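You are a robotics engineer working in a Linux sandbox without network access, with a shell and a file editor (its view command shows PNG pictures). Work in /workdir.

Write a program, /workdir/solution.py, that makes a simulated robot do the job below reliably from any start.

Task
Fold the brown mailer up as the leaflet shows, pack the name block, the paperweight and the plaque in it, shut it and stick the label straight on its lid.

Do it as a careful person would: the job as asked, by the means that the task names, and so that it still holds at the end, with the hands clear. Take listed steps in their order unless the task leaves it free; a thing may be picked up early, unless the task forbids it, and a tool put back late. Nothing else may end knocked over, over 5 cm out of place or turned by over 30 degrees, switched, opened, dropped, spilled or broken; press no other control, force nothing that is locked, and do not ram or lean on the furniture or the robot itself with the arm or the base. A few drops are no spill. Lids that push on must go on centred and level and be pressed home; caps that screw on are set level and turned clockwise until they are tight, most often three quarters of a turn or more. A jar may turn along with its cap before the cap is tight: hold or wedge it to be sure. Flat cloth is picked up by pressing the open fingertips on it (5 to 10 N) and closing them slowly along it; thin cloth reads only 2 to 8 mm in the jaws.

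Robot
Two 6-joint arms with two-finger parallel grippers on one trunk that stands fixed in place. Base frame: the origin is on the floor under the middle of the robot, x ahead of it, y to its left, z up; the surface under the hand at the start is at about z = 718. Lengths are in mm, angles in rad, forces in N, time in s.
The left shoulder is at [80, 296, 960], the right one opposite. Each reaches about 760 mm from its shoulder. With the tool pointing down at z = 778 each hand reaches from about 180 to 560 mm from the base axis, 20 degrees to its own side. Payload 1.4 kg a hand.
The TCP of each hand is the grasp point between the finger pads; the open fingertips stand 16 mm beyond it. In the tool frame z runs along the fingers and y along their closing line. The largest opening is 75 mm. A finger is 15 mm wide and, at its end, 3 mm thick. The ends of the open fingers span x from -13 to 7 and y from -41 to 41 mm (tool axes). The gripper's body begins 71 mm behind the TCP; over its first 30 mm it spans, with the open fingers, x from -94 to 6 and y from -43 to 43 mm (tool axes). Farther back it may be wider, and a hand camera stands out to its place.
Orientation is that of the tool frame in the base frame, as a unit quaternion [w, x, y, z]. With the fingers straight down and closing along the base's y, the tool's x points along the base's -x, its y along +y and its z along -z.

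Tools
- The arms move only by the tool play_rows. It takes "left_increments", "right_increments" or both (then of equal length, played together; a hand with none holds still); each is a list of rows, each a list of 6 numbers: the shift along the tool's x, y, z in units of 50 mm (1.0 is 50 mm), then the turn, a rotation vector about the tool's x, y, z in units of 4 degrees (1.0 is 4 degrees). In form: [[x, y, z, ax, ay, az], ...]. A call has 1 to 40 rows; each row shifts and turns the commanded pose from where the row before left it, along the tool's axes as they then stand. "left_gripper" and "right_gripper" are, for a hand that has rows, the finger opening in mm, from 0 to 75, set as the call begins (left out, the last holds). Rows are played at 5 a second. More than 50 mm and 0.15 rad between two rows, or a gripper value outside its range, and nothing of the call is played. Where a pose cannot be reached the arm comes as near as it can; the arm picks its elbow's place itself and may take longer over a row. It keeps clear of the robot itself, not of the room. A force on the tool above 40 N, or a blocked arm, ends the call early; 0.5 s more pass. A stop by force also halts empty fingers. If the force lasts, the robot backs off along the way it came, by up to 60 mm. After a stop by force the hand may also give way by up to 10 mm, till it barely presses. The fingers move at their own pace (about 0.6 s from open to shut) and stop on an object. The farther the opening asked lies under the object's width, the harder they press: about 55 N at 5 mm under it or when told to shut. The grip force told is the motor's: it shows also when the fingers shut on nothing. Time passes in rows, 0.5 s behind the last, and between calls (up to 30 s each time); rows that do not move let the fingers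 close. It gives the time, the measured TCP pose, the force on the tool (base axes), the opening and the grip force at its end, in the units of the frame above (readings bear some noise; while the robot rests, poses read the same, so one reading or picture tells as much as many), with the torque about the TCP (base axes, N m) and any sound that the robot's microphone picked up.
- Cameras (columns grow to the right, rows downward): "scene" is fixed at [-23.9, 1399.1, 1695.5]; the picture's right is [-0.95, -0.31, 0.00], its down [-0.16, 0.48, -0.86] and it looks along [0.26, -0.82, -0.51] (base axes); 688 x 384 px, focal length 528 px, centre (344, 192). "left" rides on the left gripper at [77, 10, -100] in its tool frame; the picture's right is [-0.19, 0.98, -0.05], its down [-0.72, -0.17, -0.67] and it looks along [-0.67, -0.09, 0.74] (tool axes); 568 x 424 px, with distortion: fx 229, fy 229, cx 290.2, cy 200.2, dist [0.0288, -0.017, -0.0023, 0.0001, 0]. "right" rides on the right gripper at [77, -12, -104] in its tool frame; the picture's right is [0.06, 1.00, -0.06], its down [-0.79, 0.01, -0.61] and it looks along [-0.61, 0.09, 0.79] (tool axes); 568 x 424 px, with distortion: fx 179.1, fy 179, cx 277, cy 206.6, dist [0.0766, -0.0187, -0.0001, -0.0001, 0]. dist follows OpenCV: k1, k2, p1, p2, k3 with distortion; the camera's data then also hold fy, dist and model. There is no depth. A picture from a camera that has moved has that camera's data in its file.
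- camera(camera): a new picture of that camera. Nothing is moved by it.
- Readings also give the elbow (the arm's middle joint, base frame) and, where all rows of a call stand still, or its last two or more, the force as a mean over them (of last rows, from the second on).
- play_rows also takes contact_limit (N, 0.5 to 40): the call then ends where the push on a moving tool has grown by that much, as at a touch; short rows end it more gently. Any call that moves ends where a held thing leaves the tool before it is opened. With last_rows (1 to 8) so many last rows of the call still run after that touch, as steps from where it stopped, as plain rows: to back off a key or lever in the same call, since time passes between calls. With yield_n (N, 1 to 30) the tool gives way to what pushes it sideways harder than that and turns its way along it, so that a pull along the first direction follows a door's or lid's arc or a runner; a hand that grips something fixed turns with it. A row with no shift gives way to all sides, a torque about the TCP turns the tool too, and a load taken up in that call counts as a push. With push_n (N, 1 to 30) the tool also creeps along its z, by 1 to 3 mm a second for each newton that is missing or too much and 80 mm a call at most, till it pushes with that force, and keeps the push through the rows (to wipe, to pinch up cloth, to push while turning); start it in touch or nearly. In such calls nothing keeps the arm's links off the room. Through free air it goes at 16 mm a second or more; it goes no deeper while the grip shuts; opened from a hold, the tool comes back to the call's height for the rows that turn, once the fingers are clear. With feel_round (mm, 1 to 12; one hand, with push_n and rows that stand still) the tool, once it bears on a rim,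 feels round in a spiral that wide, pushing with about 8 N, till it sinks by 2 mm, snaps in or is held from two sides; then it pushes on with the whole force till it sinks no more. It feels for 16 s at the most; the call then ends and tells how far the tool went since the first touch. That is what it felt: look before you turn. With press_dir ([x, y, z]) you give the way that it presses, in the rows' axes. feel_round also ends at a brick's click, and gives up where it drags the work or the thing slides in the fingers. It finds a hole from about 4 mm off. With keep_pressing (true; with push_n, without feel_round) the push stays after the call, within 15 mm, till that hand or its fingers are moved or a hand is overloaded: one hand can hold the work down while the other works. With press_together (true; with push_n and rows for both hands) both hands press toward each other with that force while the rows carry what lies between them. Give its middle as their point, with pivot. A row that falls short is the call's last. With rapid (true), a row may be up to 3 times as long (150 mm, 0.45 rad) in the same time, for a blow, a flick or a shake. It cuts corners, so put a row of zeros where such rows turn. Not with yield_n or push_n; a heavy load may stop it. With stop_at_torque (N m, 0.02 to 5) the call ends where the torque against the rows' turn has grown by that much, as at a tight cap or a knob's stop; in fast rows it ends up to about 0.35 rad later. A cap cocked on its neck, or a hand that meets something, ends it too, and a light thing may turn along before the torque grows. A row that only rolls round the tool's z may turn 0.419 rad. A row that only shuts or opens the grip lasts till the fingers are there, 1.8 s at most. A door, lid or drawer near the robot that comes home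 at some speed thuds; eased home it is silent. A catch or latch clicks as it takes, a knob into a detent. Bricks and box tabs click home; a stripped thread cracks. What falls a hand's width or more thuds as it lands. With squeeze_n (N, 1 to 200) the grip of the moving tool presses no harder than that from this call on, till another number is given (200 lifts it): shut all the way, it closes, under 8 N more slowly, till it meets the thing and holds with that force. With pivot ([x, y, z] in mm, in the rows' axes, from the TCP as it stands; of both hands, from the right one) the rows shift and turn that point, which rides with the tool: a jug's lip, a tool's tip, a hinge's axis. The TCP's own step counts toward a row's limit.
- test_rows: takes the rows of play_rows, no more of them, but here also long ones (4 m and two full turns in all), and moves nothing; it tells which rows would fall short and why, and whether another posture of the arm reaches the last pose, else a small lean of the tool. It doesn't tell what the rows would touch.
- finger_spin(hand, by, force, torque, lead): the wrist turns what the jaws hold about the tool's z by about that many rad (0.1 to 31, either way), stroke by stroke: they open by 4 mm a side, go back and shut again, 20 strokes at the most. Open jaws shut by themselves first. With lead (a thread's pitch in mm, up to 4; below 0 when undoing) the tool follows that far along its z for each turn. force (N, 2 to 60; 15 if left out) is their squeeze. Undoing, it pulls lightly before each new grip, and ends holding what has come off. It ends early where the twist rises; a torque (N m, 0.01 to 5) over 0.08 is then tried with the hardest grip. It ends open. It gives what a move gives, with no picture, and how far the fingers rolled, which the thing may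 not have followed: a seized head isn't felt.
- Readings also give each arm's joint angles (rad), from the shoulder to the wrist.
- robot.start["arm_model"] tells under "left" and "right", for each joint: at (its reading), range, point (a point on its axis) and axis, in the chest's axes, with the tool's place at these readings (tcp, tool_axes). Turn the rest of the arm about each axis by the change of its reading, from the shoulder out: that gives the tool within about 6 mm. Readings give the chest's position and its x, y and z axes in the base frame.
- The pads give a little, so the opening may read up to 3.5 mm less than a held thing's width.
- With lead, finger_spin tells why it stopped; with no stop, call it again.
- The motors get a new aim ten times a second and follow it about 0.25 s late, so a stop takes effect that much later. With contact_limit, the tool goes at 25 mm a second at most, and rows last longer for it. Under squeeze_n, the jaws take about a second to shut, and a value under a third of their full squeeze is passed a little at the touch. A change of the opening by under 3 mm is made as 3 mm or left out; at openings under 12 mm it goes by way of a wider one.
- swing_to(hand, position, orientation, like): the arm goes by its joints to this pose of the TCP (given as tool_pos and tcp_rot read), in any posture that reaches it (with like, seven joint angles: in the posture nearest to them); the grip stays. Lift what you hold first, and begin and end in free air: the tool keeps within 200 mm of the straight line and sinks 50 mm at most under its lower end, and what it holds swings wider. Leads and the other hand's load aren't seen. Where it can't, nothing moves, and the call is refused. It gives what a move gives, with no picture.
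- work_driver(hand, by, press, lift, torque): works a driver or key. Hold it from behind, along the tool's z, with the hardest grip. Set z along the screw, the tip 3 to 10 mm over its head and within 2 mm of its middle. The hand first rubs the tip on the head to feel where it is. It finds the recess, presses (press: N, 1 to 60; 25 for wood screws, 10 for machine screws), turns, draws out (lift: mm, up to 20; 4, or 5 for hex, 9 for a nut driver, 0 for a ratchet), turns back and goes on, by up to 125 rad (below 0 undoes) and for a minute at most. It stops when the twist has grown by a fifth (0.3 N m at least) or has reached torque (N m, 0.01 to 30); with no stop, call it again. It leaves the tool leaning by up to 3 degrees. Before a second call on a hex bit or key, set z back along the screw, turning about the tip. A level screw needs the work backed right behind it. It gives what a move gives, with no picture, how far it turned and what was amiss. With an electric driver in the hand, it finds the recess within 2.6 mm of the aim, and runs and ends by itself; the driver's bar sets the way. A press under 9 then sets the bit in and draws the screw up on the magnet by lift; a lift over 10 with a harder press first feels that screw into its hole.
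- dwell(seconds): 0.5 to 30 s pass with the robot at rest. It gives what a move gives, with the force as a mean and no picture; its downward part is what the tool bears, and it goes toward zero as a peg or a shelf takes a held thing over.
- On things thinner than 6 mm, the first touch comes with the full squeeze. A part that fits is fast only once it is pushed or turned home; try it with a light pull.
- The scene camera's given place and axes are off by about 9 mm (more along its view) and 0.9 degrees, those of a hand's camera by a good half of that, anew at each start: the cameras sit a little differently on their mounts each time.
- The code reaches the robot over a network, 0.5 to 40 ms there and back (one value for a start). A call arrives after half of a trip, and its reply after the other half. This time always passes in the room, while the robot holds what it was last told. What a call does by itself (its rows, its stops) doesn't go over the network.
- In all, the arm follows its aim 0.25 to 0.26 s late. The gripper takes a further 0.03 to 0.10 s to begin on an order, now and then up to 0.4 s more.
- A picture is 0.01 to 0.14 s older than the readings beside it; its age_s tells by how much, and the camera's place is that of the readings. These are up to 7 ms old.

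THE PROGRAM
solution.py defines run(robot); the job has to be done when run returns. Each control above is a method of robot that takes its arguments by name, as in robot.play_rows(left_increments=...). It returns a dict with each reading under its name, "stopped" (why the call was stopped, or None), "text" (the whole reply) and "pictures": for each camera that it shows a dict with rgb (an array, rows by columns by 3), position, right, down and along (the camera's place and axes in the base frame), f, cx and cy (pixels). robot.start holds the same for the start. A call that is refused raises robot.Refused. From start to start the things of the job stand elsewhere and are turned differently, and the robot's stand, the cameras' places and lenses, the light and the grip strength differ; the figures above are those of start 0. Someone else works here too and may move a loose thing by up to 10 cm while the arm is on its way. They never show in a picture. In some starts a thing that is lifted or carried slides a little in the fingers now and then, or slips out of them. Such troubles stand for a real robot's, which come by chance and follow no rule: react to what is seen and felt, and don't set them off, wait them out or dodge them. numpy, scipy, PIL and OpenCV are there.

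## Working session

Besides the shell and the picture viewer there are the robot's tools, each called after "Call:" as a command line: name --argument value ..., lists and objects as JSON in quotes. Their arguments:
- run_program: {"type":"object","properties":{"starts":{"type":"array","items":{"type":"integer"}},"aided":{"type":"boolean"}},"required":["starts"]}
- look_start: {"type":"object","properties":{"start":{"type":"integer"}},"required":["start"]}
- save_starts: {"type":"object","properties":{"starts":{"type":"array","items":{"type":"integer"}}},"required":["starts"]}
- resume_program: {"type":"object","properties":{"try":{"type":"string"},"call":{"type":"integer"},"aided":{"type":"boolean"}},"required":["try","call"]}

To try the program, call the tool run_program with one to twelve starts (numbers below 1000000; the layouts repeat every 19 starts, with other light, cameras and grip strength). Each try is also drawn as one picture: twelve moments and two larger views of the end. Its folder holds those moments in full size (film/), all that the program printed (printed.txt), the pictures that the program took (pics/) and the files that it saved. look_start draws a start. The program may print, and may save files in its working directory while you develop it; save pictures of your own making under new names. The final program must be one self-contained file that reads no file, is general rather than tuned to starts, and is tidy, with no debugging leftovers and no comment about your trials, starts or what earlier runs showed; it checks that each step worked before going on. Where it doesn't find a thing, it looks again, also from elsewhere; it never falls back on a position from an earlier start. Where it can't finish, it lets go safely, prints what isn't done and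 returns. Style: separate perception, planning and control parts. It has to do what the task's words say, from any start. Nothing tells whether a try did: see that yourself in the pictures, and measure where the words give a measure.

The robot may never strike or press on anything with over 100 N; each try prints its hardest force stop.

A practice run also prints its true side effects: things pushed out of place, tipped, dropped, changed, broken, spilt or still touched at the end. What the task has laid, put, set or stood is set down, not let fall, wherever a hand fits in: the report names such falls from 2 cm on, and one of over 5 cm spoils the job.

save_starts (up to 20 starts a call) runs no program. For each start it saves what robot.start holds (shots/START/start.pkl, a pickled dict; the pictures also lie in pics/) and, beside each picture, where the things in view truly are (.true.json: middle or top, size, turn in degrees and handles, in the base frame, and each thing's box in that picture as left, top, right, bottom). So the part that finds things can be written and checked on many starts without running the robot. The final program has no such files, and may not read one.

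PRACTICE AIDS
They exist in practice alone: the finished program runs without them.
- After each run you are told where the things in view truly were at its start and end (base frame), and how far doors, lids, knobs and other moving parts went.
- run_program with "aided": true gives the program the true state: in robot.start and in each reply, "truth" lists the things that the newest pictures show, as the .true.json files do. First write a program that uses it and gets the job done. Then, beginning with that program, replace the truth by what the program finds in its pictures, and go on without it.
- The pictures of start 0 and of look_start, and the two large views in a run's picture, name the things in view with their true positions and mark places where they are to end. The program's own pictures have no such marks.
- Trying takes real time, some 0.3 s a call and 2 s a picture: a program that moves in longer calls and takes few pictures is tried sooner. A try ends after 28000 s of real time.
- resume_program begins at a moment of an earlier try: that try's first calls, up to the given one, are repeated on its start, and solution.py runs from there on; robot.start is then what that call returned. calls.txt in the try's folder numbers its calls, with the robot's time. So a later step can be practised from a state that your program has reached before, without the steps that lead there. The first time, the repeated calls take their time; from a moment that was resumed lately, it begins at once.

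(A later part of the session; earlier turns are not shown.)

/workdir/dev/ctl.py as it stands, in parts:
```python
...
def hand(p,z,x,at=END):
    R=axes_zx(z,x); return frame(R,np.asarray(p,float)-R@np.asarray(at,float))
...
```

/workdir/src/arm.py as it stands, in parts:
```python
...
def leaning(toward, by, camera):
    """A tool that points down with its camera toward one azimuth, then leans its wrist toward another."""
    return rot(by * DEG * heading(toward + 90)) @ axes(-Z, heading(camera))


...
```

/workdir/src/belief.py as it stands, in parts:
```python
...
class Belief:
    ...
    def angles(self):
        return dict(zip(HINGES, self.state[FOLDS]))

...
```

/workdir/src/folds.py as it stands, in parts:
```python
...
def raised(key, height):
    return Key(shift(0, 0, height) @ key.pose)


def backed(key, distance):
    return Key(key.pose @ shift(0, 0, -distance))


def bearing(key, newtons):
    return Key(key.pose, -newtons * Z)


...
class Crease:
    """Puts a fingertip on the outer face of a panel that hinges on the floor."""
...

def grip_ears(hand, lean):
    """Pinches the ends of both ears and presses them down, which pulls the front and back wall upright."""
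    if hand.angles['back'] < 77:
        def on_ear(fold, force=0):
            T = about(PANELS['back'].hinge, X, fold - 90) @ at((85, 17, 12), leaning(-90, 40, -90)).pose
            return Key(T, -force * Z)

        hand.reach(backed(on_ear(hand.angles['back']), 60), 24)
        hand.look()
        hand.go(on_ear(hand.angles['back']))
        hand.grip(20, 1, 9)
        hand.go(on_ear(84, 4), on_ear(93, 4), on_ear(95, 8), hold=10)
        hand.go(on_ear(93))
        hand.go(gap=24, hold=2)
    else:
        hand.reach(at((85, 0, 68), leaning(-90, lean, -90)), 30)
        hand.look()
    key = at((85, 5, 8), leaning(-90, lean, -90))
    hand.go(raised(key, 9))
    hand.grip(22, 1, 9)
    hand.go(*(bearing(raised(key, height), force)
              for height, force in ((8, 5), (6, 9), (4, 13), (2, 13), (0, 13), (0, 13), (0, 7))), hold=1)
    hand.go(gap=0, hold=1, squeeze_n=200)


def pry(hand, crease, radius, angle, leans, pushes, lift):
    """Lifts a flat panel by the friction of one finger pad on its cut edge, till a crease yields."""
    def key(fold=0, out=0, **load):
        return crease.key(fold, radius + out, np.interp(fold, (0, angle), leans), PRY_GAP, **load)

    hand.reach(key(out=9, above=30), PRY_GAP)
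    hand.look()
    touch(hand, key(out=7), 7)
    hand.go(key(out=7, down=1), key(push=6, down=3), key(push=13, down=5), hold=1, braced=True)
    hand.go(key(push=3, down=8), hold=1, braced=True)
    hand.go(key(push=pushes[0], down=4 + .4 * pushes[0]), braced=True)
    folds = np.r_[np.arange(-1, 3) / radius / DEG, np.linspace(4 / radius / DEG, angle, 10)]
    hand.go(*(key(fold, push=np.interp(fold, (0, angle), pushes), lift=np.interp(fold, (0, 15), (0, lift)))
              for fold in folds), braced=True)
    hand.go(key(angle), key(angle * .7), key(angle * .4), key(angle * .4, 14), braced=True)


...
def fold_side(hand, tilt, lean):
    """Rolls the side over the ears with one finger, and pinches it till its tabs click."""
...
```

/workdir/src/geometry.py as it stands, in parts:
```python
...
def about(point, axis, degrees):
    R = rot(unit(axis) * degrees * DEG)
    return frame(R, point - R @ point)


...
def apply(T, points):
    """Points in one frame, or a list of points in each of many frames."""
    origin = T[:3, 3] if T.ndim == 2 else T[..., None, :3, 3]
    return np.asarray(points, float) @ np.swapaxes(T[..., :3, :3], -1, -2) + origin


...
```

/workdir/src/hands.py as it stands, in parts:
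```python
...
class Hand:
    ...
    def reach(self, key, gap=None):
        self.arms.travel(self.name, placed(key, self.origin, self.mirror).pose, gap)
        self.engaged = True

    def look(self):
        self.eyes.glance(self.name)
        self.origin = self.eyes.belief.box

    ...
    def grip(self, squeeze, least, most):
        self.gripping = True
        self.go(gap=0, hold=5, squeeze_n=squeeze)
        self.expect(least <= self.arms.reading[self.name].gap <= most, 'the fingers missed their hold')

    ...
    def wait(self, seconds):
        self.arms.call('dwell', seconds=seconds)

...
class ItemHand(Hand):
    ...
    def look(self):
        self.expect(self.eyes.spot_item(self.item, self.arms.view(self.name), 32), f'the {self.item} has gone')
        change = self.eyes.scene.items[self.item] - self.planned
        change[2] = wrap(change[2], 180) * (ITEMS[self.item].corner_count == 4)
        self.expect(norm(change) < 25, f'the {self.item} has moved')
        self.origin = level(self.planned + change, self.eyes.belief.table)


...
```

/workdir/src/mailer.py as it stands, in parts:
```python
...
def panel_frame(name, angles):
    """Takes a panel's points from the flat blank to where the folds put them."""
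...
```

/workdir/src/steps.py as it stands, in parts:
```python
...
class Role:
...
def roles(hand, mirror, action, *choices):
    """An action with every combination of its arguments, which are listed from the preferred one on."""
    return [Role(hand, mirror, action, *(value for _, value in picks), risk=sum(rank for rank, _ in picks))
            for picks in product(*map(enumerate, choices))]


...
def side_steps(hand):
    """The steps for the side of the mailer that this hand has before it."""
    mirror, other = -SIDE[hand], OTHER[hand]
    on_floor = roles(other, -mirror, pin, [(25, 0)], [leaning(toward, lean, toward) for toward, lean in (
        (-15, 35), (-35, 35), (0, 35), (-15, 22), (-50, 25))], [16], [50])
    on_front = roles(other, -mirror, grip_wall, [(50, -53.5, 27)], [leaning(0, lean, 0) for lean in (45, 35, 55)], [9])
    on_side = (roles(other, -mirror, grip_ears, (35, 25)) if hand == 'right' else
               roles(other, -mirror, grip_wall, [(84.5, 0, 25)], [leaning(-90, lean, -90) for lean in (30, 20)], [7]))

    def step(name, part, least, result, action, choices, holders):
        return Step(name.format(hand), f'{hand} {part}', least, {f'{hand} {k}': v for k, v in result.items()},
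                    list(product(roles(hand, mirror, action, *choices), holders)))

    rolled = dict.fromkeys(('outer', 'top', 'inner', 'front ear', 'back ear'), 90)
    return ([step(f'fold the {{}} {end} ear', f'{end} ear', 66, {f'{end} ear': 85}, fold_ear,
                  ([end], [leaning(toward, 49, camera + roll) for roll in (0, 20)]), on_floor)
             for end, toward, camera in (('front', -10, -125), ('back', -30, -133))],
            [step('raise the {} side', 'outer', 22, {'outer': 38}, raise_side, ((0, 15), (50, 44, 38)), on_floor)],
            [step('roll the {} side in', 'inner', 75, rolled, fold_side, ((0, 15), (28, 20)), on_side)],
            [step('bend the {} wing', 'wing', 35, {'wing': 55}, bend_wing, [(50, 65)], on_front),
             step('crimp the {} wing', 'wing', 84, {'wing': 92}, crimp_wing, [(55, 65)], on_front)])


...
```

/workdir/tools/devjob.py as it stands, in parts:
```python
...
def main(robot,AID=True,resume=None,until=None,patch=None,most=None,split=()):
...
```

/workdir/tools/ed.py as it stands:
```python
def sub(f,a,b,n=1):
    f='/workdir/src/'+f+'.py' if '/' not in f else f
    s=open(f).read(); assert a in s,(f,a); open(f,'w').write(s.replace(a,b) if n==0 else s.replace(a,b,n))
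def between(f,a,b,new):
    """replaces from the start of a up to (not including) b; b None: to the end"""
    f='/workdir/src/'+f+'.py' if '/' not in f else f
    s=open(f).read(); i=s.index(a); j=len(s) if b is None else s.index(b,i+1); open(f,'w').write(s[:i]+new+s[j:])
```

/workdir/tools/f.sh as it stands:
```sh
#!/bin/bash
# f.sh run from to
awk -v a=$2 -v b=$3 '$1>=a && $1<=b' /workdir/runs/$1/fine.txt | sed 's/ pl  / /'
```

```bash
cd /workdir; for f in $(grep -l "click" runs/0[3-7]*/printed.txt | head -8); do echo "== $f"; grep -B4 -A2 click $f | cut -c1-170 | head -16; done
```

```text
== runs/057_start8/printed.txt
['stopped', 'text', 'clock', 'chest position', 'chest axes', 'truth', 'pictures']
   > 151 heard: click, click
151 top0: r[78.5 -0.3 57.9] d[1.5 0.3 -0.9] F[-0 0 3] g0 box[-0 0 0] -90 t0 topR=81 innerR=98
152 top5: r[79.3 -0.5 57.2] d[0.7 0.5 -0.2] F[-1 0 8] g0 box[-0 0 0] -90 t0
== runs/060_start8/printed.txt
111 c: r[77.6 -3.6 40.2] d[-1.1 0.6 1.8] F[2 -2 4] g50 box[-0 0 0] -90 t0 fearR=89 outerR=88 topR=99 innerR=22
112 r55: r[74 -2.9 31.3] d[2 -0.1 1.7] F[1 -1 3] g38 box[1 0 0] -90 t0 innerR=36
113 r64: r[78.7 -2.6 20.9] d[0.3 -0.4 1.1] F[-0 -2 3] g27 box[-0 0 0] -90 t0 innerR=57
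114 r74: r[82.9 -2.9 19] d[0.6 -0.1 -4] F[3 -7 23] g17 box[-0 0 0] -90 t0 outerR=90 topR=78 innerR=90
   > 115 heard: click, click
115 r80: r[86.5 -2.5 16.7] d[-2 -0.5 -3.7] F[-0 -5 22] g9 box[-0 0 0] -90 t0 topR=80 innerR=100
116 open: r[88 -3.4 15.2] d[-2.5 0.4 -0.2] F[0 -1 -1] g30 box[-0 0 0] -90 t0
== runs/063_start8/printed.txt
138 r64: l[-78.8 -3.5 20.9] d[-0.2 0.5 1.1] F[1 -1 3] g27 box[1 -0 0] -89 t0 innerL=56
139 r74: l[-83.7 -3.7 18.2] d[0.2 0.7 -3.2] F[-3 -6 21] g17 box[1 -0 0] -89 t0 topL=76 innerL=93
140 r80: l[-85.5 -2.8 16.7] d[1 -0.2 -3.7] F[-2 -6 24] g9 box[3 1 0] -90 t0 innerL=105
141 open: l[-86.8 -4.3 13] d[1.3 1.3 2] F[2 0 -1] g30 box[3 1 0] -90 t0 topL=78 innerL=102
   > 144 heard: click, click
144 home: l[-82.2 -6.5 54.4] d[1.7 3.5 2.6] F[1 1 21] g0 box[3 -0 0] -90 t0 topL=95 innerL=85
145 off: l[-81.8 -2.9 73.9] d[1.3 -0.1 1.1] F[-1 -2 -1] g0 box[3 -0 0] -90 t0
```

```bash
cd /workdir; cat > /tmp/e.py <<'E'
import sys; sys.path.insert(0,'/workdir/tools')
from ed import *
between('folds','def fold_side','def bend_by_grip','''def fold_side(hand, tilt, lean):
    """Rolls the side over the ears with one finger, and strokes it down till its tabs click.

    The finger keeps sliding away from the creases, which draws the narrow top down on the ears."""
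    def key(x, z, gap, inward=0, down=0, toward=-90):
        return at((x, -3, z), leaning(toward, lean, -90), (-inward, 0, -down), gap / 2 + 1.5)

    if hand.angles['right top'] + hand.angles['right inner'] < 35:
        crease = Crease('right outer', -27, -1, tilt)
        hand.reach(crease.key(15, 135, 30), 0)
        hand.look()
        hand.go(crease.key(15, 104, 35), *(crease.key(fold, 100, 35, lift=1.5) for fold in (35, 50, 65)))
        hand.go(key(97, 79, 0, 2, toward=-55))
    else:
        spots = [apply(panel_frame('right inner', {**hand.angles, 'right outer': fold}), (168, 0, 0))[::2]
                 for fold in np.linspace(hand.angles['right outer'], 90, 5)]
        hand.reach(raised(key(*spots[0], 40), 35), 40)
        hand.look()
        hand.go(key(*spots[0], 40, 0, 3), *(key(x, z - 4, 40, 3, 7) for x, z in spots), step=8)
    spiral = ((82, 76, 4, 1), (70, 71, 4, 3), (62, 61, 3, 5), (59, 51, 2, 6), (59, 40, 0, 5))
    hand.go(*(key(x, z, 40, inward, down) for x, z, inward, down in spiral[3 * (hand.angles['right inner'] > 30):]),
            gap=40, step=8, squeeze_n=200)
    for x, z, gap in ((64, 29, 28), (72, 22, 18)):
        hand.go(key(x, z, gap, 0, 4), gap=gap, step=5, hold=1)
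    for z, squeeze in ((20, 10), (15, 16)):
        hand.go(key(78.5, z, 10, 0, 4), gap=0, hold=3, squeeze_n=squeeze)
        hand.go(key(78.5, z - 6, 10, 0, 14), step=2, hold=1)
    hand.go(key(78.5, 11, 10))
    hand.go(gap=30, hold=3, squeeze_n=200)
    hand.go(key(68.5, 70, 30))
    hand.go(key(80, 66, 0), gap=0, hold=2)
    hand.go(key(80, 57, 0), key(80, 57, 0, 0, 14), hold=2)


''')
E
python /tmp/e.py; cat > solution.py <<'E'
import sys; sys.path.insert(0,'/workdir/tools')
from devjob import *
def run(robot): main(robot,resume='087_start43/at405',most=2,split=('fold_side',))
E
```

```text
(no output)
```

Call:
resume_program --try "087_start43" --call 405 --aided true

```text
start 43: the program ran to its end; ended at 1061 s after 93 calls; force stops 2, the hardest at 45 N; side effects: none; picture: runs/092_start43/film.png
truly, at the start (base frame, mm): brown mailer middle [424.0, 35.0, 727.0], turned -129.0 degrees; name block middle [550.0, 259.0, 735.0], turned -27.0 degrees; brown mailer inside top [427.0, 32.0, 729.0], turned -129.0 degrees; paperweight middle [452.0, 266.0, 734.0], turned 74.0 degrees; plaque middle [659.0, 201.0, 734.0], turned -131.0 degrees; label middle [504.0, -354.0, 801.0], turned -87.0 degrees; brown mailer left front ear middle [430.0, 169.0, 727.0], turned to -0.0 degrees (shut 90.0, open 0.0); brown mailer right front ear middle [294.0, 0.0, 727.0], turned to -0.0 degrees (shut 90.0, open 0.0); brown mailer right inner wall middle [313.0, -104.0, 727.0], turned to 0.0 degrees (shut 90.0, open 0.0); brown mailer right wall top middle [332.0, -80.0, 727.0], turned to 0.0 degrees (shut 90.0, open 0.0); brown mailer front wall middle [361.0, 85.0, 727.0], turned to 0.0 degrees (shut 90.0, open 0.0); brown mailer right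 outer wall middle [352.0, -56.0, 727.0], turned to -0.0 degrees (shut 90.0, open 0.0); brown mailer left outer wall middle [497.0, 125.0, 727.0], turned to -0.0 degrees (shut 90.0, open 0.0); brown mailer left wall top middle [516.0, 149.0, 727.0], turned to 0.0 degrees (shut 90.0, open 0.0); brown mailer left inner wall middle [535.0, 173.0, 727.0], turned to 0.0 degrees (shut 90.0, open 0.0); brown mailer right back ear middle [419.0, -100.0, 727.0], turned to 0.0 degrees (shut 90.0, open 0.0)
truly, at the end (base frame, mm): brown mailer middle [416.0, 65.0, 727.0], turned -90.0 degrees; name block middle [550.0, 259.0, 735.0], turned -27.0 degrees; brown mailer inside top [420.0, 65.0, 729.0], turned -90.0 degrees; plaque middle [659.0, 201.0, 734.0], turned -131.0 degrees; label middle [504.0, -354.0, 801.0], turned -87.0 degrees; brown mailer left inner wall middle [415.0, 230.0, 773.0], turned to 1.2 degrees (shut 90.0, open 0.0); brown mailer left wall top middle [416.0, 204.0, 756.0], turned to 1.1 degrees (shut 90.0, open 0.0); brown mailer left lid wing middle [492.0, 162.0, 832.0], turned to 0.1 degrees (shut 90.0, open 0.0); brown mailer left front ear middle [385.0, 150.0, 754.0], turned to 90.1 degrees (shut 90.0, open 0.0); brown mailer left outer wall middle [416.0, 177.0, 741.0], turned to 29.8 degrees (shut 90.0, open 0.0); brown mailer left back ear middle [449.0, 151.0, 756.0], turned to 87.1 degrees (shut 90.0, open 0.0); label feeder middle [547.0, -352.0, 763.0], turned -87.0 degrees; brown mailer tuck flap middle [519.0, 66.0, 902.0], turned to -1.1 degrees (shut 90.0, open 0.0); brown mailer front wall middle [362.0, 65.0, 754.0], turned to 88.4 degrees (shut 90.0, open 0.0); brown mailer right inner wall middle [417.0, -64.0, 771.0], turned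 to 19.4 degrees (shut 90.0, open 0.0); brown mailer lid middle [493.0, 66.0, 831.0], turned to -14.5 degrees (shut 90.0, open 0.0)
truly, parts that move: brown mailer left front ear turns from 90 (shut) to 0 (open) degrees: -0 at the start, -0 to 91.3 on the way, 90.1 at the end; brown mailer right front ear turns from 90 (shut) to 0 (open) degrees: -0 at the start, -0 to 142.2 on the way, 87.4 at the end; brown mailer right inner wall turns from 90 (shut) to 0 (open) degrees: 0 at the start, 0 to 63.4 on the way, 19.4 at the end; brown mailer right wall top turns from 90 (shut) to 0 (open) degrees: 0 at the start, 0 to 140.3 on the way, 83.1 at the end; brown mailer front wall turns from 90 (shut) to 0 (open) degrees: 0 at the start, 0 to 92.7 on the way, 88.4 at the end; brown mailer right outer wall turns from 90 (shut) to 0 (open) degrees: -0 at the start, -0 to 90.5 on the way, 13.4 at the end; brown mailer left outer wall turns from 90 (shut) to 0 (open) degrees: -0 at the start, -0 to 37.1 on the way, 29.8 at the end; brown mailer left wall top turns from 90 (shut) to 0 (open) degrees: 0 at the start, 0 to 1.4 on the way, 1.1 at the end
```

```bash
cd /workdir; python tools/l.py 092; tools/f.sh 092_start43 417 520
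```

```text
== 092_start43
S10@405 F405 r+1[0,28]r0 =[400,69,-90] f88 b85 ro50 rt57 ri35 lo30 F452 r+1[15,28]r0 > 471 r row2 44 N =[416,65,-90] ro13 rt83 ri19 !! 496 could not roll the right side in: it does not stay as it sho @ complete:46
417 l[-86,2,5] d[2,-3,-2] F[0,-3,9] g2 f91 b86 lfe91 lbe91
418 l[-86,3,5] d[2,-3,-2] F[0,-4,9] g2
419 r[412,-142,281] d[2,-2,0] F[1,2,1] g0
420 r[218,-33,32] d[0,0,1] F[0,-1,1] g0
422 r[187,-33,24] d[0,0,1] F[0,0,2] g0
423 r[168,-34,56] d[-2,-1,2] F[-1,2,-1] g0 ro40
424 r[151,-32,75] d[-2,-2,2] F[0,1,-2] g0 ro51
425 r[129,-32,89] d[-2,-2,2] F[1,1,-3] g0 ro63 rt4
426 r[93,-7,80] d[-3,0,2] F[1,-1,-1] g0 rfe89 ro86
427 r[99,-7,78] d[-5,0,2] F[5,-4,3] g40 ro90 rt20 ri11 y65
428 r[90,-8,71] d[-2,-1,0] F[6,-2,3] g40 rt47
429 r[83,-8,59] d[-1,-1,-2] F[4,-2,4] g40 rt80
430 r[79,-8,49] d[-1,-1,-2] F[3,0,4] g40 rt99
431 r[79,-7,39] d[-1,0,-1] F[1,-1,3] g40 ri28
432 r[77,-7,29] d[-3,0,0] F[-1,1,4] g28 ri46
433 r[83,-7,26] d[0,0,4] F[0,-4,18] g19 rt96 ri63
434 r[84,-7,26] d[-2,1,6] F[0,-5,22] g19
435 r[86,-10,15] d[0,-3,1] F[1,-4,26] g21
436 r[83,-5,21] d[-3,2,6] F[3,-7,18] g21
437 r[86,-10,12] d[0,-2,3] F[2,-5,31] g21
438 r[82,-5,19] d[-4,3,8] F[4,-9,19] g21
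439 r[80,-4,22] d[-6,3,11] F[-1,-1,0] g31 ro89 ri58
440 r[87,-9,68] d[1,-2,-2] F[-1,-1,-1] g30 rt86 ri37
441 r[82,-9,66] d[0,-1,0] F[2,-1,1] g0 rt82
442 r[82,-8,58] d[0,-1,1] F[4,-4,7] g0
443 r[84,-10,53] d[1,-2,-4] F[1,-3,18] g0 rt98
444 r[83,-6,58] d[1,1,1] F[4,-3,4] g0 rt87
445 r[83,-23,118] d[1,-1,-1] F[0,0,-3] g0 rt57
446 l[-84,2,6] d[1,-1,-1] F[-1,-1,1] g2
447 l[-80,2,7] d[1,-1,-1] F[0,-1,1] g22 f88 b85 rfe87 lbe87 y69
448 l[-81,-15,67] d[0,-1,-1] F[1,2,-2] g22
449 l[-65,-4,126] d[0,-2,0] F[0,-1,-2] g75 ro50
451 r[88,-64,165] d[-1,-1,-1] F[-3,3,0] g75
453 r[420,-135,281] d[0,-2,-1] F[-1,0,-2] g75
454 l[-65,-4,126] d[0,-1,0] F[0,0,-1] g30
455 l[-85,1,68] d[0,1,0] F[0,2,0] g30
457 l[-86,4,19] d[-1,0,2] F[1,1,2] g30
458 l[-86,4,19] d[-1,0,2] F[-1,-2,1] g2 lbe89
459 l[-86,2,9] d[-1,-1,1] F[-1,-6,19] g2 f93 b92
460 l[-86,2,9] d[0,1,1] F[-2,-6,17] g2 x403
461 r[419,-138,282] d[0,-2,0] F[0,1,-1] g40
462 r[127,-8,96] d[-1,-2,1] F[1,-2,1] g40
464 r[129,-12,58] d[1,-4,-3] F[3,-3,2] g40 ro45 rt70 ri39
465 r[123,-13,53] d[-4,-5,-3] F[3,-2,5] g40 ro48 rt78 ri42
466 r[118,-13,56] d[1,-6,-3] F[4,-1,2] g40 ro52
467 r[116,-13,56] d[9,-6,-3] F[6,-1,7] g40 ro55 ri40
468 r[114,-14,56] d[19,-6,-2] F[11,-3,15] g39
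469 r[113,-14,56] d[28,-6,2] F[12,-4,21] g39 rt82 ri35
470 r[113,-14,56] d[33,-6,5] F[12,-4,24] g39 rt83 ri33
471 r[121,-13,57] d[42,-5,17] F[4,-4,11] g40 ro48 ri36 y67
472 sw  rt101 ri15
473 r[121,-15,49] d[40,-7,9] F[10,-8,34] g38
474 r[125,-15,51] d[46,-7,22] F[4,-3,7] g27 ro36 rt95 ri27
475 sw  ro2 rt124 ri30 x405 y76
476 r[122,-16,26] d[35,-7,-4] F[6,0,5] g27
477 r[117,-16,20] d[27,-7,-2] F[4,-1,6] g18 rfe93 rbe93 ro0 rt127 ri35
478 r[107,-16,15] d[16,-6,-5] F[2,0,4] g0 rfe100 rbe100 rt130 ri38 y74
479 r[106,-18,6] d[15,-7,-9] F[0,2,11] g0 rfe104 rbe104 rt139 ri42
480 r[100,-16,10] d[11,-5,-6] F[1,1,-1] g0 rfe107 rbe107 ro6
481 r[102,-18,4] d[12,-7,-5] F[1,1,20] g0 rfe117 rbe104 ro0
482 r[98,-12,10] d[9,-2,-1] F[2,-1,-1] g0 rfe115 rbe108 ro6
483 r[92,-7,12] d[4,3,1] F[2,-1,0] g30 rfe142 y72
484 r[90,-9,70] d[3,1,0] F[-2,3,-2] g30 rfe110
485 r[86,-10,66] d[1,-1,0] F[2,-2,0] g0
486 r[84,-9,58] d[0,0,1] F[0,0,2] g0
487 r[96,-29,42] d[13,-20,-15] F[-1,0,0] g0 y70
488 r[82,-11,55] d[-1,-1,-2] F[-3,2,-1] g0
489 r[84,-24,118] d[1,-1,-1] F[0,0,-1] g0
490 l[-83,1,10] d[5,14,10] F[-1,-1,-1] g2 x417 y65 tilt2
491 l[-84,4,20] d[5,16,11] F[0,0,-1] g22 f88 b85 rfe87 ri19 lbe87 tilt0
492 l[-85,-18,79] d[3,12,11] F[0,2,-1] g22
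493 l[-68,-10,138] d[4,7,12] F[1,-1,-2] g75 rbe89 ro13
495 r[62,-56,102] d[-1,-1,0] F[-3,2,-2] g75 rt83
497 l[-291,-153,282] d[2,-3,0] F[0,-1,-2] g75
498 r[414,-150,282] d[-2,-1,0] F[0,0,-2] g75
```

```bash
cd /workdir; cat > /tmp/e.py <<'E'
import sys; sys.path.insert(0,'/workdir/tools')
from ed import *
between('folds','def fold_side','def bend_by_grip','''def fold_side(hand, tilt, lean):
    """Rolls the side over the ears with one finger; a side that has sprung back is first smoothed out again.

    A rising pinch takes the tabs across the floor, and a falling one strokes them into their slots."""
    def key(x, z, gap, inward=0, down=0, toward=-90):
        return at((x, -3, z), leaning(toward, lean, -90), (-inward, 0, -down), gap / 2 + 1.5)

    crease = Crease('right outer', -27, -1, tilt)
    if hand.angles['right top'] + hand.angles['right inner'] > 50:
        hand.reach(key(48, 110, 0), 0)
        hand.look()
        hand.go(key(48, 64, 0), key(105, 64, 0, -2), key(140, 35, 0, -2), key(165, 25, 0, -3, 1),
                key(188, 9, 0, -2, 3), step=15, hold=10)
        hand.go(key(200, 60, 0), key(200, 100, 0))
    hand.reach(crease.key(15, 135, 30), 0)
    hand.look()
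    hand.go(crease.key(15, 104, 35), *(crease.key(fold, 100, 35, lift=1.5) for fold in (35, 50, 65)),
            key(97, 83, 0, 2, toward=-55))
    hand.go(key(80, 80, 44, 4, 1), key(66, 74, 44, 4, 3), key(58, 62, 44, 3, 4), key(55, 51, 44, 2, 5),
            key(55, 40, 44, 0, 4), gap=44, step=8, squeeze_n=200)
    hand.go(key(61, 27, 30, 0, 3), gap=30, step=5, hold=1)
    hand.go(key(70, 28, 20), key(78.5, 31, 10), gap=0, step=3, hold=4, squeeze_n=40)
    for z, squeeze in ((28, 10), (20, 15)):
        hand.go(key(78.5, z, 10, 0, 4), gap=0, hold=2, squeeze_n=squeeze)
        hand.go(key(78.5, z - 7, 10, 0, 14), step=2, hold=1)
    hand.go(key(78.5, 16, 10))
    hand.go(gap=30, hold=3, squeeze_n=200)
    hand.go(key(68.5, 70, 30))
    hand.go(key(80, 66, 0), gap=0, hold=2)
    hand.go(key(80, 57, 0), key(80, 57, 0, 0, 14), hold=2)


''')
E
python /tmp/e.py
```

```text
(no output)
```

Call:
resume_program --try "087_start43" --call 405 --aided true

```text
start 43: the program ran to its end; ended at 1075 s after 102 calls; force stops 0; side effects: none; picture: runs/093_start43/film.png
truly, at the start (base frame, mm): brown mailer middle [424.0, 35.0, 727.0], turned -129.0 degrees; name block middle [550.0, 259.0, 735.0], turned -27.0 degrees; brown mailer inside top [427.0, 32.0, 729.0], turned -129.0 degrees; paperweight middle [452.0, 266.0, 734.0], turned 74.0 degrees; plaque middle [659.0, 201.0, 734.0], turned -131.0 degrees; label middle [504.0, -354.0, 801.0], turned -87.0 degrees; brown mailer left front ear middle [430.0, 169.0, 727.0], turned to -0.0 degrees (shut 90.0, open 0.0); brown mailer right front ear middle [294.0, 0.0, 727.0], turned to -0.0 degrees (shut 90.0, open 0.0); brown mailer right inner wall middle [313.0, -104.0, 727.0],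 turned to 0.0 degrees (shut 90.0, open 0.0); brown mailer right wall top middle [332.0, -80.0, 727.0], turned to 0.0 degrees (shut 90.0, open 0.0); brown mailer front wall middle [361.0, 85.0, 727.0], turned to 0.0 degrees (shut 90.0, open 0.0); brown mailer right outer wall middle [352.0, -56.0, 727.0], turned to -0.0 degrees (shut 90.0, open 0.0); brown mailer left outer wall middle [497.0, 125.0, 727.0], turned to -0.0 degrees (shut 90.0, open 0.0); brown mailer left wall top middle [516.0, 149.0, 727.0], turned to 0.0 degrees (shut 90.0, open 0.0); brown mailer left inner wall middle [535.0, 173.0, 727.0], turned to 0.0 degrees (shut 90.0, open 0.0); brown mailer right back ear middle [419.0, -100.0, 727.0], turned to 0.0 degrees (shut 90.0, open 0.0)
truly, at the end (base frame, mm): brown mailer middle [401.0, 71.0, 727.0], turned -90.0 degrees; name block middle [550.0, 259.0, 735.0], turned -27.0 degrees; brown mailer inside top [405.0, 71.0, 729.0], turned -90.0 degrees; plaque middle [659.0, 201.0, 734.0], turned -131.0 degrees; label middle [504.0, -354.0, 801.0], turned -87.0 degrees; brown mailer left inner wall middle [401.0, 235.0, 773.0], turned to 1.2 degrees (shut 90.0, open 0.0); brown mailer left wall top middle [401.0, 210.0, 757.0], turned to 1.2 degrees (shut 90.0, open 0.0); brown mailer left lid wing middle [480.0, 168.0, 831.0], turned to 0.1 degrees (shut 90.0, open 0.0); brown mailer left front ear middle [370.0, 156.0, 754.0], turned to 90.0 degrees (shut 90.0, open 0.0); brown mailer left outer wall middle [401.0, 183.0, 741.0], turned to 30.3 degrees (shut 90.0, open 0.0); brown mailer left back ear middle [434.0, 157.0, 756.0], turned to 87.1 degrees (shut 90.0, open 0.0); label feeder middle [547.0, -352.0, 763.0], turned -87.0 degrees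; brown mailer right inner wall middle [402.0, -77.0, 781.0], turned to 35.3 degrees (shut 90.0, open 0.0); brown mailer tuck flap middle [508.0, 71.0, 900.0], turned to -1.1 degrees (shut 90.0, open 0.0); brown mailer front wall middle [347.0, 71.0, 754.0], turned to 88.4 degrees (shut 90.0, open 0.0); brown mailer lid middle [480.0, 71.0, 830.0], turned to -16.1 degrees (shut 90.0, open 0.0)
truly, parts that move: brown mailer left front ear turns from 90 (shut) to 0 (open) degrees: -0 at the start, -0 to 91 on the way, 90 at the end; brown mailer right front ear turns from 90 (shut) to 0 (open) degrees: -0 at the start, -0 to 90.6 on the way, 87.3 at the end; brown mailer right inner wall turns from 90 (shut) to 0 (open) degrees: 0 at the start, 0 to 112.2 on the way, 35.3 at the end; brown mailer right wall top turns from 90 (shut) to 0 (open) degrees: 0 at the start, 0 to 69 on the way, 21.8 at the end; brown mailer front wall turns from 90 (shut) to 0 (open) degrees: 0 at the start, 0 to 92.7 on the way, 88.4 at the end; brown mailer right outer wall turns from 90 (shut) to 0 (open) degrees: -0 at the start, -0 to 90.5 on the way, 23.5 at the end; brown mailer left outer wall turns from 90 (shut) to 0 (open) degrees: -0 at the start, -0 to 37.1 on the way, 30.3 at the end; brown mailer left wall top turns from 90 (shut) to 0 (open) degrees: 0 at the start, 0 to 1.4 on the way, 1.2 at the end
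```

```bash
cd /workdir; python tools/l.py 093; tools/f.sh 093_start43 425 520
```

```text
== 093_start43
S10@405 F405 r+1[0,28]r0 =[399,68,-90] f87 b84 l-16 ro51 rt39 ri65 lo32 F453 r+1[15,28]r0 =[401,71,-90] f88 ro24 rt22 ri35 !! 505 could not roll the right side in: it does not stay as it sho @ complete:46
425 r[131,-30,90] d[-2,-1,1] F[2,-2,-1] g0 ro63 rt4
426 r[94,-3,84] d[-3,1,1] F[-1,1,-1] g0 ro85 rt6 ri4
427 r[95,-4,83] d[-7,0,3] F[5,-4,2] g44 rfe90 rw-2 ro90 rt22 ri14
428 r[85,-5,74] d[-4,0,0] F[6,-3,3] g44 rw-4 rt46
429 r[81,-5,63] d[0,0,0] F[5,-2,8] g44 rw-1 rt57 ri29
430 r[78,-4,51] d[-1,0,0] F[2,1,6] g44 rt64 ri45
431 r[77,-3,39] d[-2,1,-1] F[-2,2,2] g44 rbe90 ri62
432 r[77,-3,28] d[-1,1,1] F[0,0,4] g28 rt66 ri83
433 r[86,-2,27] d[3,2,0] F[-1,3,-2] g9 rt69 ri111
434 r[87,-2,28] d[1,3,-2] F[-4,2,-4] g9
435 r[86,-3,26] d[1,1,-2] F[-1,-1,4] g9
436 r[89,-6,20] d[3,-2,-1] F[2,-5,27] g9
437 r[87,-3,25] d[1,1,4] F[4,-5,20] g9
438 r[92,-8,16] d[5,-3,3] F[3,-8,37] g9
439 r[88,-3,25] d[2,2,8] F[6,-8,19] g9
440 r[87,-2,20] d[1,2,4] F[0,-1,3] g30 ro89 rt62 ri102
441 r[88,-6,68] d[3,-2,-1] F[0,-1,-2] g30 rfe87 rbe89 ro61 rt40 ri67
442 r[84,-6,66] d[2,-2,0] F[4,-2,1] g0 ro53 ri69
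443 r[82,-5,58] d[0,-1,1] F[1,0,4] g0 rt44 ri77
444 r[83,-6,55] d[2,-2,-3] F[0,-1,22] g0 rfe89 ri78
445 r[82,-4,58] d[0,0,1] F[2,-3,5] g0 rt42
446 r[82,-21,117] d[1,-1,-1] F[0,1,-2] g0 rt39 ri65
447 l[-84,4,7] d[0,0,-1] F[-2,-3,2] g2
448 l[-81,4,8] d[1,0,0] F[1,1,1] g22 b84 rfe87 lbe87 y68
449 l[-81,-15,67] d[0,-1,0] F[0,3,-1] g22
450 l[-66,-4,125] d[0,-2,-1] F[-1,-2,-1] g75 l-16 ro51
452 r[87,-63,166] d[-1,0,0] F[-2,3,1] g75
454 r[419,-133,282] d[0,-1,0] F[-1,1,-1] g75
455 l[-66,-4,126] d[0,-2,0] F[-1,-2,-1] g30
456 l[-86,0,68] d[-1,0,0] F[0,0,2] g30
458 l[-85,4,18] d[0,0,0] F[-1,0,2] g30
459 l[-85,4,17] d[0,1,0] F[1,-1,1] g2 lbe90 x400
460 l[-86,3,8] d[-1,-1,0] F[0,-5,15] g2 f93 b92
461 l[-85,3,8] d[-1,-1,-1] F[-3,-8,18] g2
462 r[419,-134,283] d[0,-1,1] F[-1,2,2] g0
463 r[48,-4,111] d[-2,0,1] F[3,-2,1] g0
465 r[48,-6,64] d[-1,-1,0] F[0,-1,2] g0
466 r[113,-7,63] d[6,-2,-1] F[0,1,0] g0 ro23 rt35 ri62
467 r[149,-6,35] d[8,-1,0] F[-1,0,1] g0 ro2 rt25 ri55
468 r[175,-9,23] d[8,-4,-2] F[-3,2,0] g0 ro-0 rt12 ri23
469 r[198,-11,7] d[8,-6,-3] F[-1,0,2] g0 rt1 ri2
470 r[203,-7,60] d[2,-1,0] F[-2,0,-3] g0 rt13 ri22
471 r[204,-8,99] d[2,-3,-1] F[-1,0,-2] g0
472 r[221,-29,35] d[0,0,1] F[-1,0,1] g0
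474 r[191,-29,26] d[0,0,0] F[0,-2,2] g0 ro13
475 r[170,-27,60] d[-3,2,5] F[0,1,-2] g0 ro20 rt16 ri26
476 r[152,-27,79] d[-4,2,4] F[1,-1,-2] g0 ro29 rt20 ri32
477 r[131,-28,92] d[-3,1,2] F[-1,0,-2] g0 ro36 rt24 ri39
478 r[92,-4,87] d[-6,1,4] F[2,-3,0] g0 rt22 ri36
479 r[87,-3,84] d[-16,2,3] F[1,-2,-1] g44
480 r[76,-7,74] d[-14,-2,0] F[3,-3,0] g44 ro24
481 r[71,-7,61] d[-10,-2,-1] F[3,-2,1] g44
482 r[73,-10,48] d[-6,-5,-3] F[3,-2,1] g44
483 r[82,-11,36] d[4,-6,-5] F[-3,2,0] g44
484 r[81,-10,23] d[3,-5,-4] F[1,0,1] g30
485 r[87,-4,26] d[5,0,-2] F[2,-3,0] g2
486 r[87,-4,28] d[2,2,-2] F[-4,2,-6] g2
487 r[86,-6,26] d[2,0,-2] F[1,-1,1] g3
488 r[87,-8,19] d[3,-2,-2] F[1,1,18] g3
489 r[87,-6,20] d[3,0,0] F[2,-3,9] g3
490 r[88,-6,11] d[3,-1,-2] F[1,-1,18] g3
491 r[85,-4,14] d[1,2,-1] F[1,0,-3] g3
492 r[86,-5,15] d[2,1,-1] F[0,0,-3] g30
493 r[87,-5,70] d[3,1,0] F[0,0,-2] g30
494 r[82,-6,67] d[2,0,1] F[3,-1,0] g0
495 r[81,-4,58] d[0,2,1] F[0,0,2] g0
496 r[94,-26,42] d[13,-20,-15] F[3,-2,1] g0
497 r[82,-6,57] d[0,0,-1] F[-5,3,-1] g0
498 r[83,-20,119] d[1,0,0] F[-3,3,-1] g0
499 l[-85,4,9] d[-1,2,1] F[-1,-2,3] g2
500 l[-83,4,9] d[-1,2,1] F[0,-2,2] g22 f88 b84 lbe87 lo30 y71
501 l[-83,-16,68] d[-2,-1,0] F[1,3,-2] g22
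502 l[-67,-5,124] d[-1,-2,-2] F[1,0,-2] g75
504 r[87,-63,167] d[0,0,1] F[-3,3,0] g75
506 l[-287,-136,282] d[-1,-1,0] F[1,0,-2] g75
507 r[423,-135,283] d[0,-1,1] F[0,2,2] g75
```

```bash
cd /workdir; tools/f.sh 093_start43 417 417; cat > /tmp/e.py <<'E'
import sys; sys.path.insert(0,'/workdir/tools')
from ed import *
between('folds','    hand.go(crease.key(15, 104, 35)','    hand.go(key(61, 27','''    hand.go(crease.key(12, 104, 40), *(crease.key(fold, radius, 38, lift=1.5)
                                       for fold, radius in ((24, 86), (40, 76), (55, 73), (68, 73))),
            key(95, 74, 0, 2, toward=-55), step=15)
    hand.go(key(80, 76, 44, 4, 1), key(68, 72, 44, 4, 3), key(60, 61, 44, 3, 4), key(56, 51, 44, 2, 5),
            key(55, 40, 44, 0, 4), gap=44, step=8, squeeze_n=200)
''')
between('folds','    for z, squeeze in ((28','    hand.go(gap=30, hold=3, sq','''    hand.go(key(78.5, 28, 10, 0, 4), gap=0, hold=2, squeeze_n=10)
    hand.go(key(78.5, 23, 10, 0, 14), step=2, hold=1)
    hand.go(key(78.5, 27, 10))
''')
between('folds','def grip_ears','def pry(','''def right_walls(hand, lean):
    """Pinches the ends of both ears and presses them down, which pulls the front and back wall upright."""
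    if hand.angles['back'] < 77:
        def on_ear(fold, force=0):
            T = about(PANELS['back'].hinge, X, fold - 90) @ at((85, 17, 12), leaning(-90, 40, -90)).pose
            return Key(T, -force * Z)

        hand.reach(backed(on_ear(hand.angles['back']), 60), 24)
        hand.look()
        hand.go(on_ear(hand.angles['back']))
        hand.grip(20, 1, 9)
        hand.go(on_ear(84, 4), on_ear(93, 4), on_ear(95, 8), hold=10)
        hand.go(on_ear(93))
        hand.go(gap=24, hold=2)
    else:
        hand.reach(at((85, 0, 68), leaning(-90, lean, -90)), 30)
        hand.look()
    key = at((85, 5, 8), leaning(-90, lean, -90))
    hand.go(raised(key, 9))
    hand.grip(22, 1, 9)
    hand.go(*(bearing(raised(key, height), force) for height, force in ((8, 5), (6, 9), (4, 13), (2, 13), (0, 13))))
    hand.wait(CREASE_TIME / 2)
    hand.go(key)
    hand.go(gap=24, hold=3)
    hand.go(raised(key, 62))


def pin_upright(hand, lean, *pinning):
    right_walls(hand, lean)
    pin(hand, *pinning)


''')
between('steps','    on_floor = roles','    on_front =','''    pinning = [(25, 0)], [leaning(toward, lean, toward) for toward, lean in (
        (-15, 35), (-35, 35), (0, 35), (-15, 22), (-50, 25))], [16], [50]
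    on_floor = roles(other, -mirror, pin, *pinning)
''')
between('steps','    on_side = (roles','\n    def step(','''    upright = roles(other, -mirror, pin_upright, (35, 25), *pinning) if hand == 'right' else on_floor
''')
sub('steps','on_side)','upright)')
E
python /tmp/e.py
```

```text
417 l[-87,1,6] d[-1,-4,-2] F[0,-4,14] g2 f87 b93
```

Call:
resume_program --try "087_start43" --call 405 --aided true

```text
start 43: the program ran to its end; ended at 1132 s after 140 calls; force stops 1, the hardest at 40 N; side effects: none; picture: runs/094_start43/film.png
truly, at the start (base frame, mm): brown mailer middle [424.0, 35.0, 727.0], turned -129.0 degrees; name block middle [550.0, 259.0, 735.0], turned -27.0 degrees; brown mailer inside top [427.0, 32.0, 729.0], turned -129.0 degrees; paperweight middle [452.0, 266.0, 734.0], turned 74.0 degrees; plaque middle [659.0, 201.0, 734.0], turned -131.0 degrees; label middle [504.0, -354.0, 801.0], turned -87.0 degrees; brown mailer left front ear middle [430.0, 169.0, 727.0], turned to -0.0 degrees (shut 90.0, open 0.0); brown mailer right front ear middle [294.0, 0.0, 727.0], turned to -0.0 degrees (shut 90.0, open 0.0); brown mailer right inner wall middle [313.0, -104.0, 727.0], turned to 0.0 degrees (shut 90.0, open 0.0); brown mailer right wall top middle [332.0, -80.0, 727.0], turned to 0.0 degrees (shut 90.0, open 0.0); brown mailer front wall middle [361.0, 85.0, 727.0], turned to 0.0 degrees (shut 90.0, open 0.0); brown mailer right outer wall middle [352.0, -56.0, 727.0], turned to -0.0 degrees (shut 90.0, open 0.0); brown mailer left outer wall middle [497.0, 125.0, 727.0], turned to -0.0 degrees (shut 90.0, open 0.0); brown mailer left wall top middle [516.0, 149.0, 727.0], turned to 0.0 degrees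 (shut 90.0, open 0.0); brown mailer left inner wall middle [535.0, 173.0, 727.0], turned to 0.0 degrees (shut 90.0, open 0.0); brown mailer right back ear middle [419.0, -100.0, 727.0], turned to 0.0 degrees (shut 90.0, open 0.0)
truly, at the end (base frame, mm): brown mailer middle [393.0, 68.0, 727.0], turned -90.0 degrees; name block middle [550.0, 259.0, 735.0], turned -27.0 degrees; brown mailer inside top [397.0, 68.0, 729.0], turned -90.0 degrees; plaque middle [659.0, 201.0, 734.0], turned -131.0 degrees; label middle [504.0, -354.0, 801.0], turned -87.0 degrees; brown mailer left inner wall middle [393.0, 217.0, 772.0], turned to 38.8 degrees (shut 90.0, open 0.0); brown mailer left lid wing middle [457.0, 165.0, 834.0], turned to 0.1 degrees (shut 90.0, open 0.0); brown mailer left wall top middle [393.0, 212.0, 743.0], turned to 32.7 degrees (shut 90.0, open 0.0); brown mailer left front ear middle [362.0, 154.0, 754.0], turned to 88.9 degrees (shut 90.0, open 0.0); brown mailer left outer wall middle [393.0, 183.0, 734.0], turned to 14.0 degrees (shut 90.0, open 0.0); brown mailer left back ear middle [423.0, 154.0, 753.0], turned to 87.1 degrees (shut 90.0, open 0.0); brown mailer tuck flap middle [475.0, 68.0, 906.0], turned to -1.1 degrees (shut 90.0, open 0.0); label feeder middle [547.0, -352.0, 763.0], turned -87.0 degrees; brown mailer lid middle [457.0, 68.0, 833.0], turned to -14.6 degrees (shut 90.0, open 0.0); brown mailer front wall middle [339.0, 68.0, 754.0], turned to 88.6 degrees (shut 90.0, open 0.0); brown mailer right lid wing middle [457.0, -29.0, 834.0], turned to 0.1 degrees (shut 90.0, open 0.0)
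truly, parts that move: brown mailer left front ear turns from 90 (shut) to 0 (open) degrees: -0 at the start, -0 to 98.5 on the way, 88.9 at the end; brown mailer right front ear turns from 90 (shut) to 0 (open) degrees: -0 at the start, -0 to 97.1 on the way, 89.5 at the end; brown mailer right inner wall turns from 90 (shut) to 0 (open) degrees: 0 at the start, 0 to 111.6 on the way, 96.5 at the end; brown mailer right wall top turns from 90 (shut) to 0 (open) degrees: 0 at the start, 0 to 87 on the way, 82.7 at the end; brown mailer front wall turns from 90 (shut) to 0 (open) degrees: 0 at the start, 0 to 91.8 on the way, 88.6 at the end; brown mailer right outer wall turns from 90 (shut) to 0 (open) degrees: -0 at the start, -0 to 91.2 on the way, 89.5 at the end; brown mailer left outer wall turns from 90 (shut) to 0 (open) degrees: -0 at the start, -0 to 90.5 on the way, 14 at the end; brown mailer left wall top turns from 90 (shut) to 0 (open) degrees: 0 at the start, -4.2 to 99.5 on the way, 32.7 at the end
```

```bash
cd /workdir; python tools/l.py 094; tools/f.sh 094_start43 417 452
```

```text
== 094_start43
S10@405 F405 r+1[0,28]r0 > 444 heard: click, click =[396,68,-90] f88 b88 rfe89 ro90 rt83 ri96 lo29
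S11@458 F458 l-1[0,28]r0 =[393,68,-91] lbe89 lo51 lt54 li47 F497 l-1[0,20]r0 > 533 r row1 40 N !! 537 early @ fold_side:229 =[393,68,-90] b91 lfe89 lbe87 lo14 lt33 li39 !! 543 could not roll the left side in: early @ complete:46
417 l[-85,0,4] d[1,-4,-3] F[-1,-3,16] g3 f91 b86 lfe90 lbe90 x398
418 dw 
419 l[-84,2,6] d[2,-1,-2] F[-2,-2,2] g2
420 l[-79,2,7] d[2,-1,-1] F[0,-2,2] g24 f88 lbe87 lo29 y68
421 l[-81,3,69] d[0,0,-1] F[1,1,-2] g24
422 l[-21,-2,33] d[0,0,1] F[1,-1,2] g50
424 l[-21,-3,2] d[0,-1,0] F[-2,-4,14] g50 f83
425 l[-23,-4,1] d[-1,-2,-3] F[-1,0,18] g50
426 r[423,-127,282] d[2,-2,0] F[0,2,1] g0
427 r[224,-24,32] d[-1,0,0] F[1,-1,1] g0
429 r[194,-29,18] d[-1,-1,0] F[1,0,2] g0
430 r[170,-29,34] d[-2,-1,2] F[1,-1,0] g0 ro34
431 r[151,-28,48] d[-2,0,2] F[1,1,-2] g0 ro47
432 r[134,-29,59] d[-2,0,2] F[1,1,-3] g0 ro55
433 r[121,-29,67] d[-1,-1,1] F[1,2,-3] g0 ro64 rt4
434 r[97,-5,75] d[-3,-1,1] F[1,-1,-2] g0 ro84
435 r[101,-5,78] d[-6,0,2] F[7,-4,3] g44 rfe96 rbe99 ro91 rt19 ri11
436 r[92,-6,72] d[-3,-1,0] F[6,-3,3] g44 rt43
437 r[84,-5,60] d[-3,0,-1] F[6,-3,3] g44 rt76
438 r[80,-4,50] d[-2,0,-1] F[4,-2,5] g44 rt86 ri23
439 r[79,-4,40] d[-2,1,0] F[-1,0,4] g44 rbe91 ri40
440 r[78,-3,27] d[-3,1,-1] F[1,-2,3] g31 rfe89 ro88 ri61
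441 r[84,-2,27] d[-1,2,-1] F[-2,2,0] g14 ro90 rt72 ri99
442 r[86,-1,28] d[-2,2,-3] F[-3,3,-7] g9 rt68 ri112
443 r[87,-2,26] d[-1,1,-2] F[0,-2,3] g9
444 r[89,-4,21] d[1,-1,-2] F[-1,-3,18] g10 rt81 ri100
445 r[87,-1,25] d[-1,2,-2] F[-2,0,-1] g9
446 r[89,-4,25] d[1,0,-2] F[-2,1,-2] g30
447 r[90,-5,68] d[2,-2,-2] F[-1,2,-2] g30 b87
448 r[85,-4,67] d[0,0,1] F[2,-1,1] g0
449 r[85,-4,59] d[0,-1,2] F[3,-4,7] g0
450 r[86,-6,55] d[1,-3,-2] F[0,-1,22] g0 rfe91 rt83 ri97
451 r[85,-4,59] d[0,0,2] F[5,-4,5] g0
452 r[88,-20,117] d[3,-2,-1] F[0,0,-1] g0
```

```bash
cd /workdir; tools/f.sh 094_start43 470 491;  tools/f.sh 094_start43 512 537
```

```text
470 l[-145,-28,47] d[3,-1,1] F[-1,3,-2] g0 lo49
471 l[-129,-27,59] d[3,0,1] F[-1,3,-2] g0 lo58
472 l[-114,-27,67] d[4,0,1] F[-2,3,-1] g0 lo69 lt3
473 l[-93,-4,73] d[2,-1,0] F[-1,5,-1] g0 lo86
474 l[-100,-4,76] d[2,-2,0] F[-5,-4,3] g44 lo90 lt20 li10
475 l[-92,-5,70] d[-1,-2,-2] F[-5,-3,2] g44 lt48
476 l[-81,-4,61] d[1,-2,0] F[-3,-3,3] g44 lt76
477 l[-76,-3,49] d[2,-1,-2] F[-1,-2,3] g44 lbe90 lt98 li9
478 l[-78,-3,39] d[-1,-1,-2] F[0,-1,5] g44 lt100 li26
479 l[-74,-2,27] d[2,1,0] F[0,1,4] g30 li45
480 l[-80,-1,27] d[1,2,-1] F[0,2,-2] g19 lt92 li68
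481 l[-80,-2,28] d[4,1,-2] F[1,3,-5] g16 lt84 li81
482 l[-81,-3,27] d[3,0,-1] F[0,1,9] g16
483 l[-82,-4,22] d[2,-1,-1] F[-1,-4,25] g17
484 l[-82,-1,26] d[2,1,-1] F[0,1,-7] g16 lo89 lt79 li90
485 l[-82,0,27] d[2,2,0] F[1,0,-2] g30 li78
486 l[-85,-1,68] d[-1,-1,-2] F[0,0,-2] g30 lo61 lt57 li48
487 l[-81,1,66] d[0,1,0] F[-1,-3,2] g0 lo52 lt60 li50
488 l[-81,1,58] d[0,1,1] F[0,-1,4] g0 lbe87 lo50 lt65 li56
489 l[-81,-1,55] d[0,-1,-2] F[-1,-3,24] g0 lt58 li63
490 l[-80,1,57] d[0,1,0] F[-2,-5,8] g0 lbe89
491 l[-83,-15,117] d[-2,-1,-2] F[-1,1,-1] g0 lt54 li47
512 l[-202,-4,61] d[-1,-1,1] F[1,3,-2] g0 lo13 lt13 li25
513 l[-202,-4,99] d[0,-2,-1] F[0,-1,-1] g0
514 l[-221,-27,33] d[-1,0,1] F[1,-2,2] g0
516 l[-194,-24,19] d[-2,2,0] F[-1,-1,2] g0
517 l[-169,-28,33] d[0,-1,1] F[-1,2,-2] g0
518 l[-149,-27,48] d[1,-1,2] F[-2,3,-2] g0 lo25 lt22 li32
519 l[-131,-26,58] d[2,0,1] F[-2,2,-1] g0 lo38 lt28 li36
520 l[-116,-25,67] d[2,1,1] F[-1,3,-1] g0 lo48 lt32 li39
521 l[-92,-1,74] d[5,1,0] F[-1,-4,0] g0 lt45 li50
522 l[-93,1,77] d[11,3,1] F[1,4,0] g44 lt36 li44
523 l[-82,0,71] d[10,2,-1] F[-2,-2,1] g44 lt45 li51
524 l[-75,0,61] d[8,2,-1] F[-1,-2,1] g44 li60
525 l[-78,0,50] d[2,1,-1] F[-1,-1,8] g44 lbe81 lo30 li65
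526 l[-85,0,38] d[-6,1,-2] F[-1,0,3] g44 b90 lbe84 lo16 li72
527 l[-85,0,26] d[-7,1,-1] F[-2,0,3] g30 lfe98 lbe99 lt81 li79
528 l[-86,0,27] d[-4,2,-1] F[0,2,-1] g2 lfe90 lbe90 lo14 li39
529 l[-87,0,28] d[-1,2,-3] F[2,3,-8] g2 lt33
530 l[-87,0,27] d[-2,1,-1] F[-1,-1,3] g3
531 l[-86,-2,20] d[-1,0,-3] F[0,-1,16] g3 b91
532 l[-85,1,22] d[-1,1,-4] F[1,1,-3] g3
533 l[-85,-1,24] d[0,1,-4] F[0,0,0] g30 lbe87
534 l[-85,0,24] d[0,0,0] F[1,2,1] g30
535 l[-85,-11,87] d[0,-1,0] F[0,1,-2] g30
536 r[0,20,30] d[-26,19,27] F[0,0,-3] g51
537 r[23,11,88] d[-19,16,25] F[-3,2,-1] g51 x393
```

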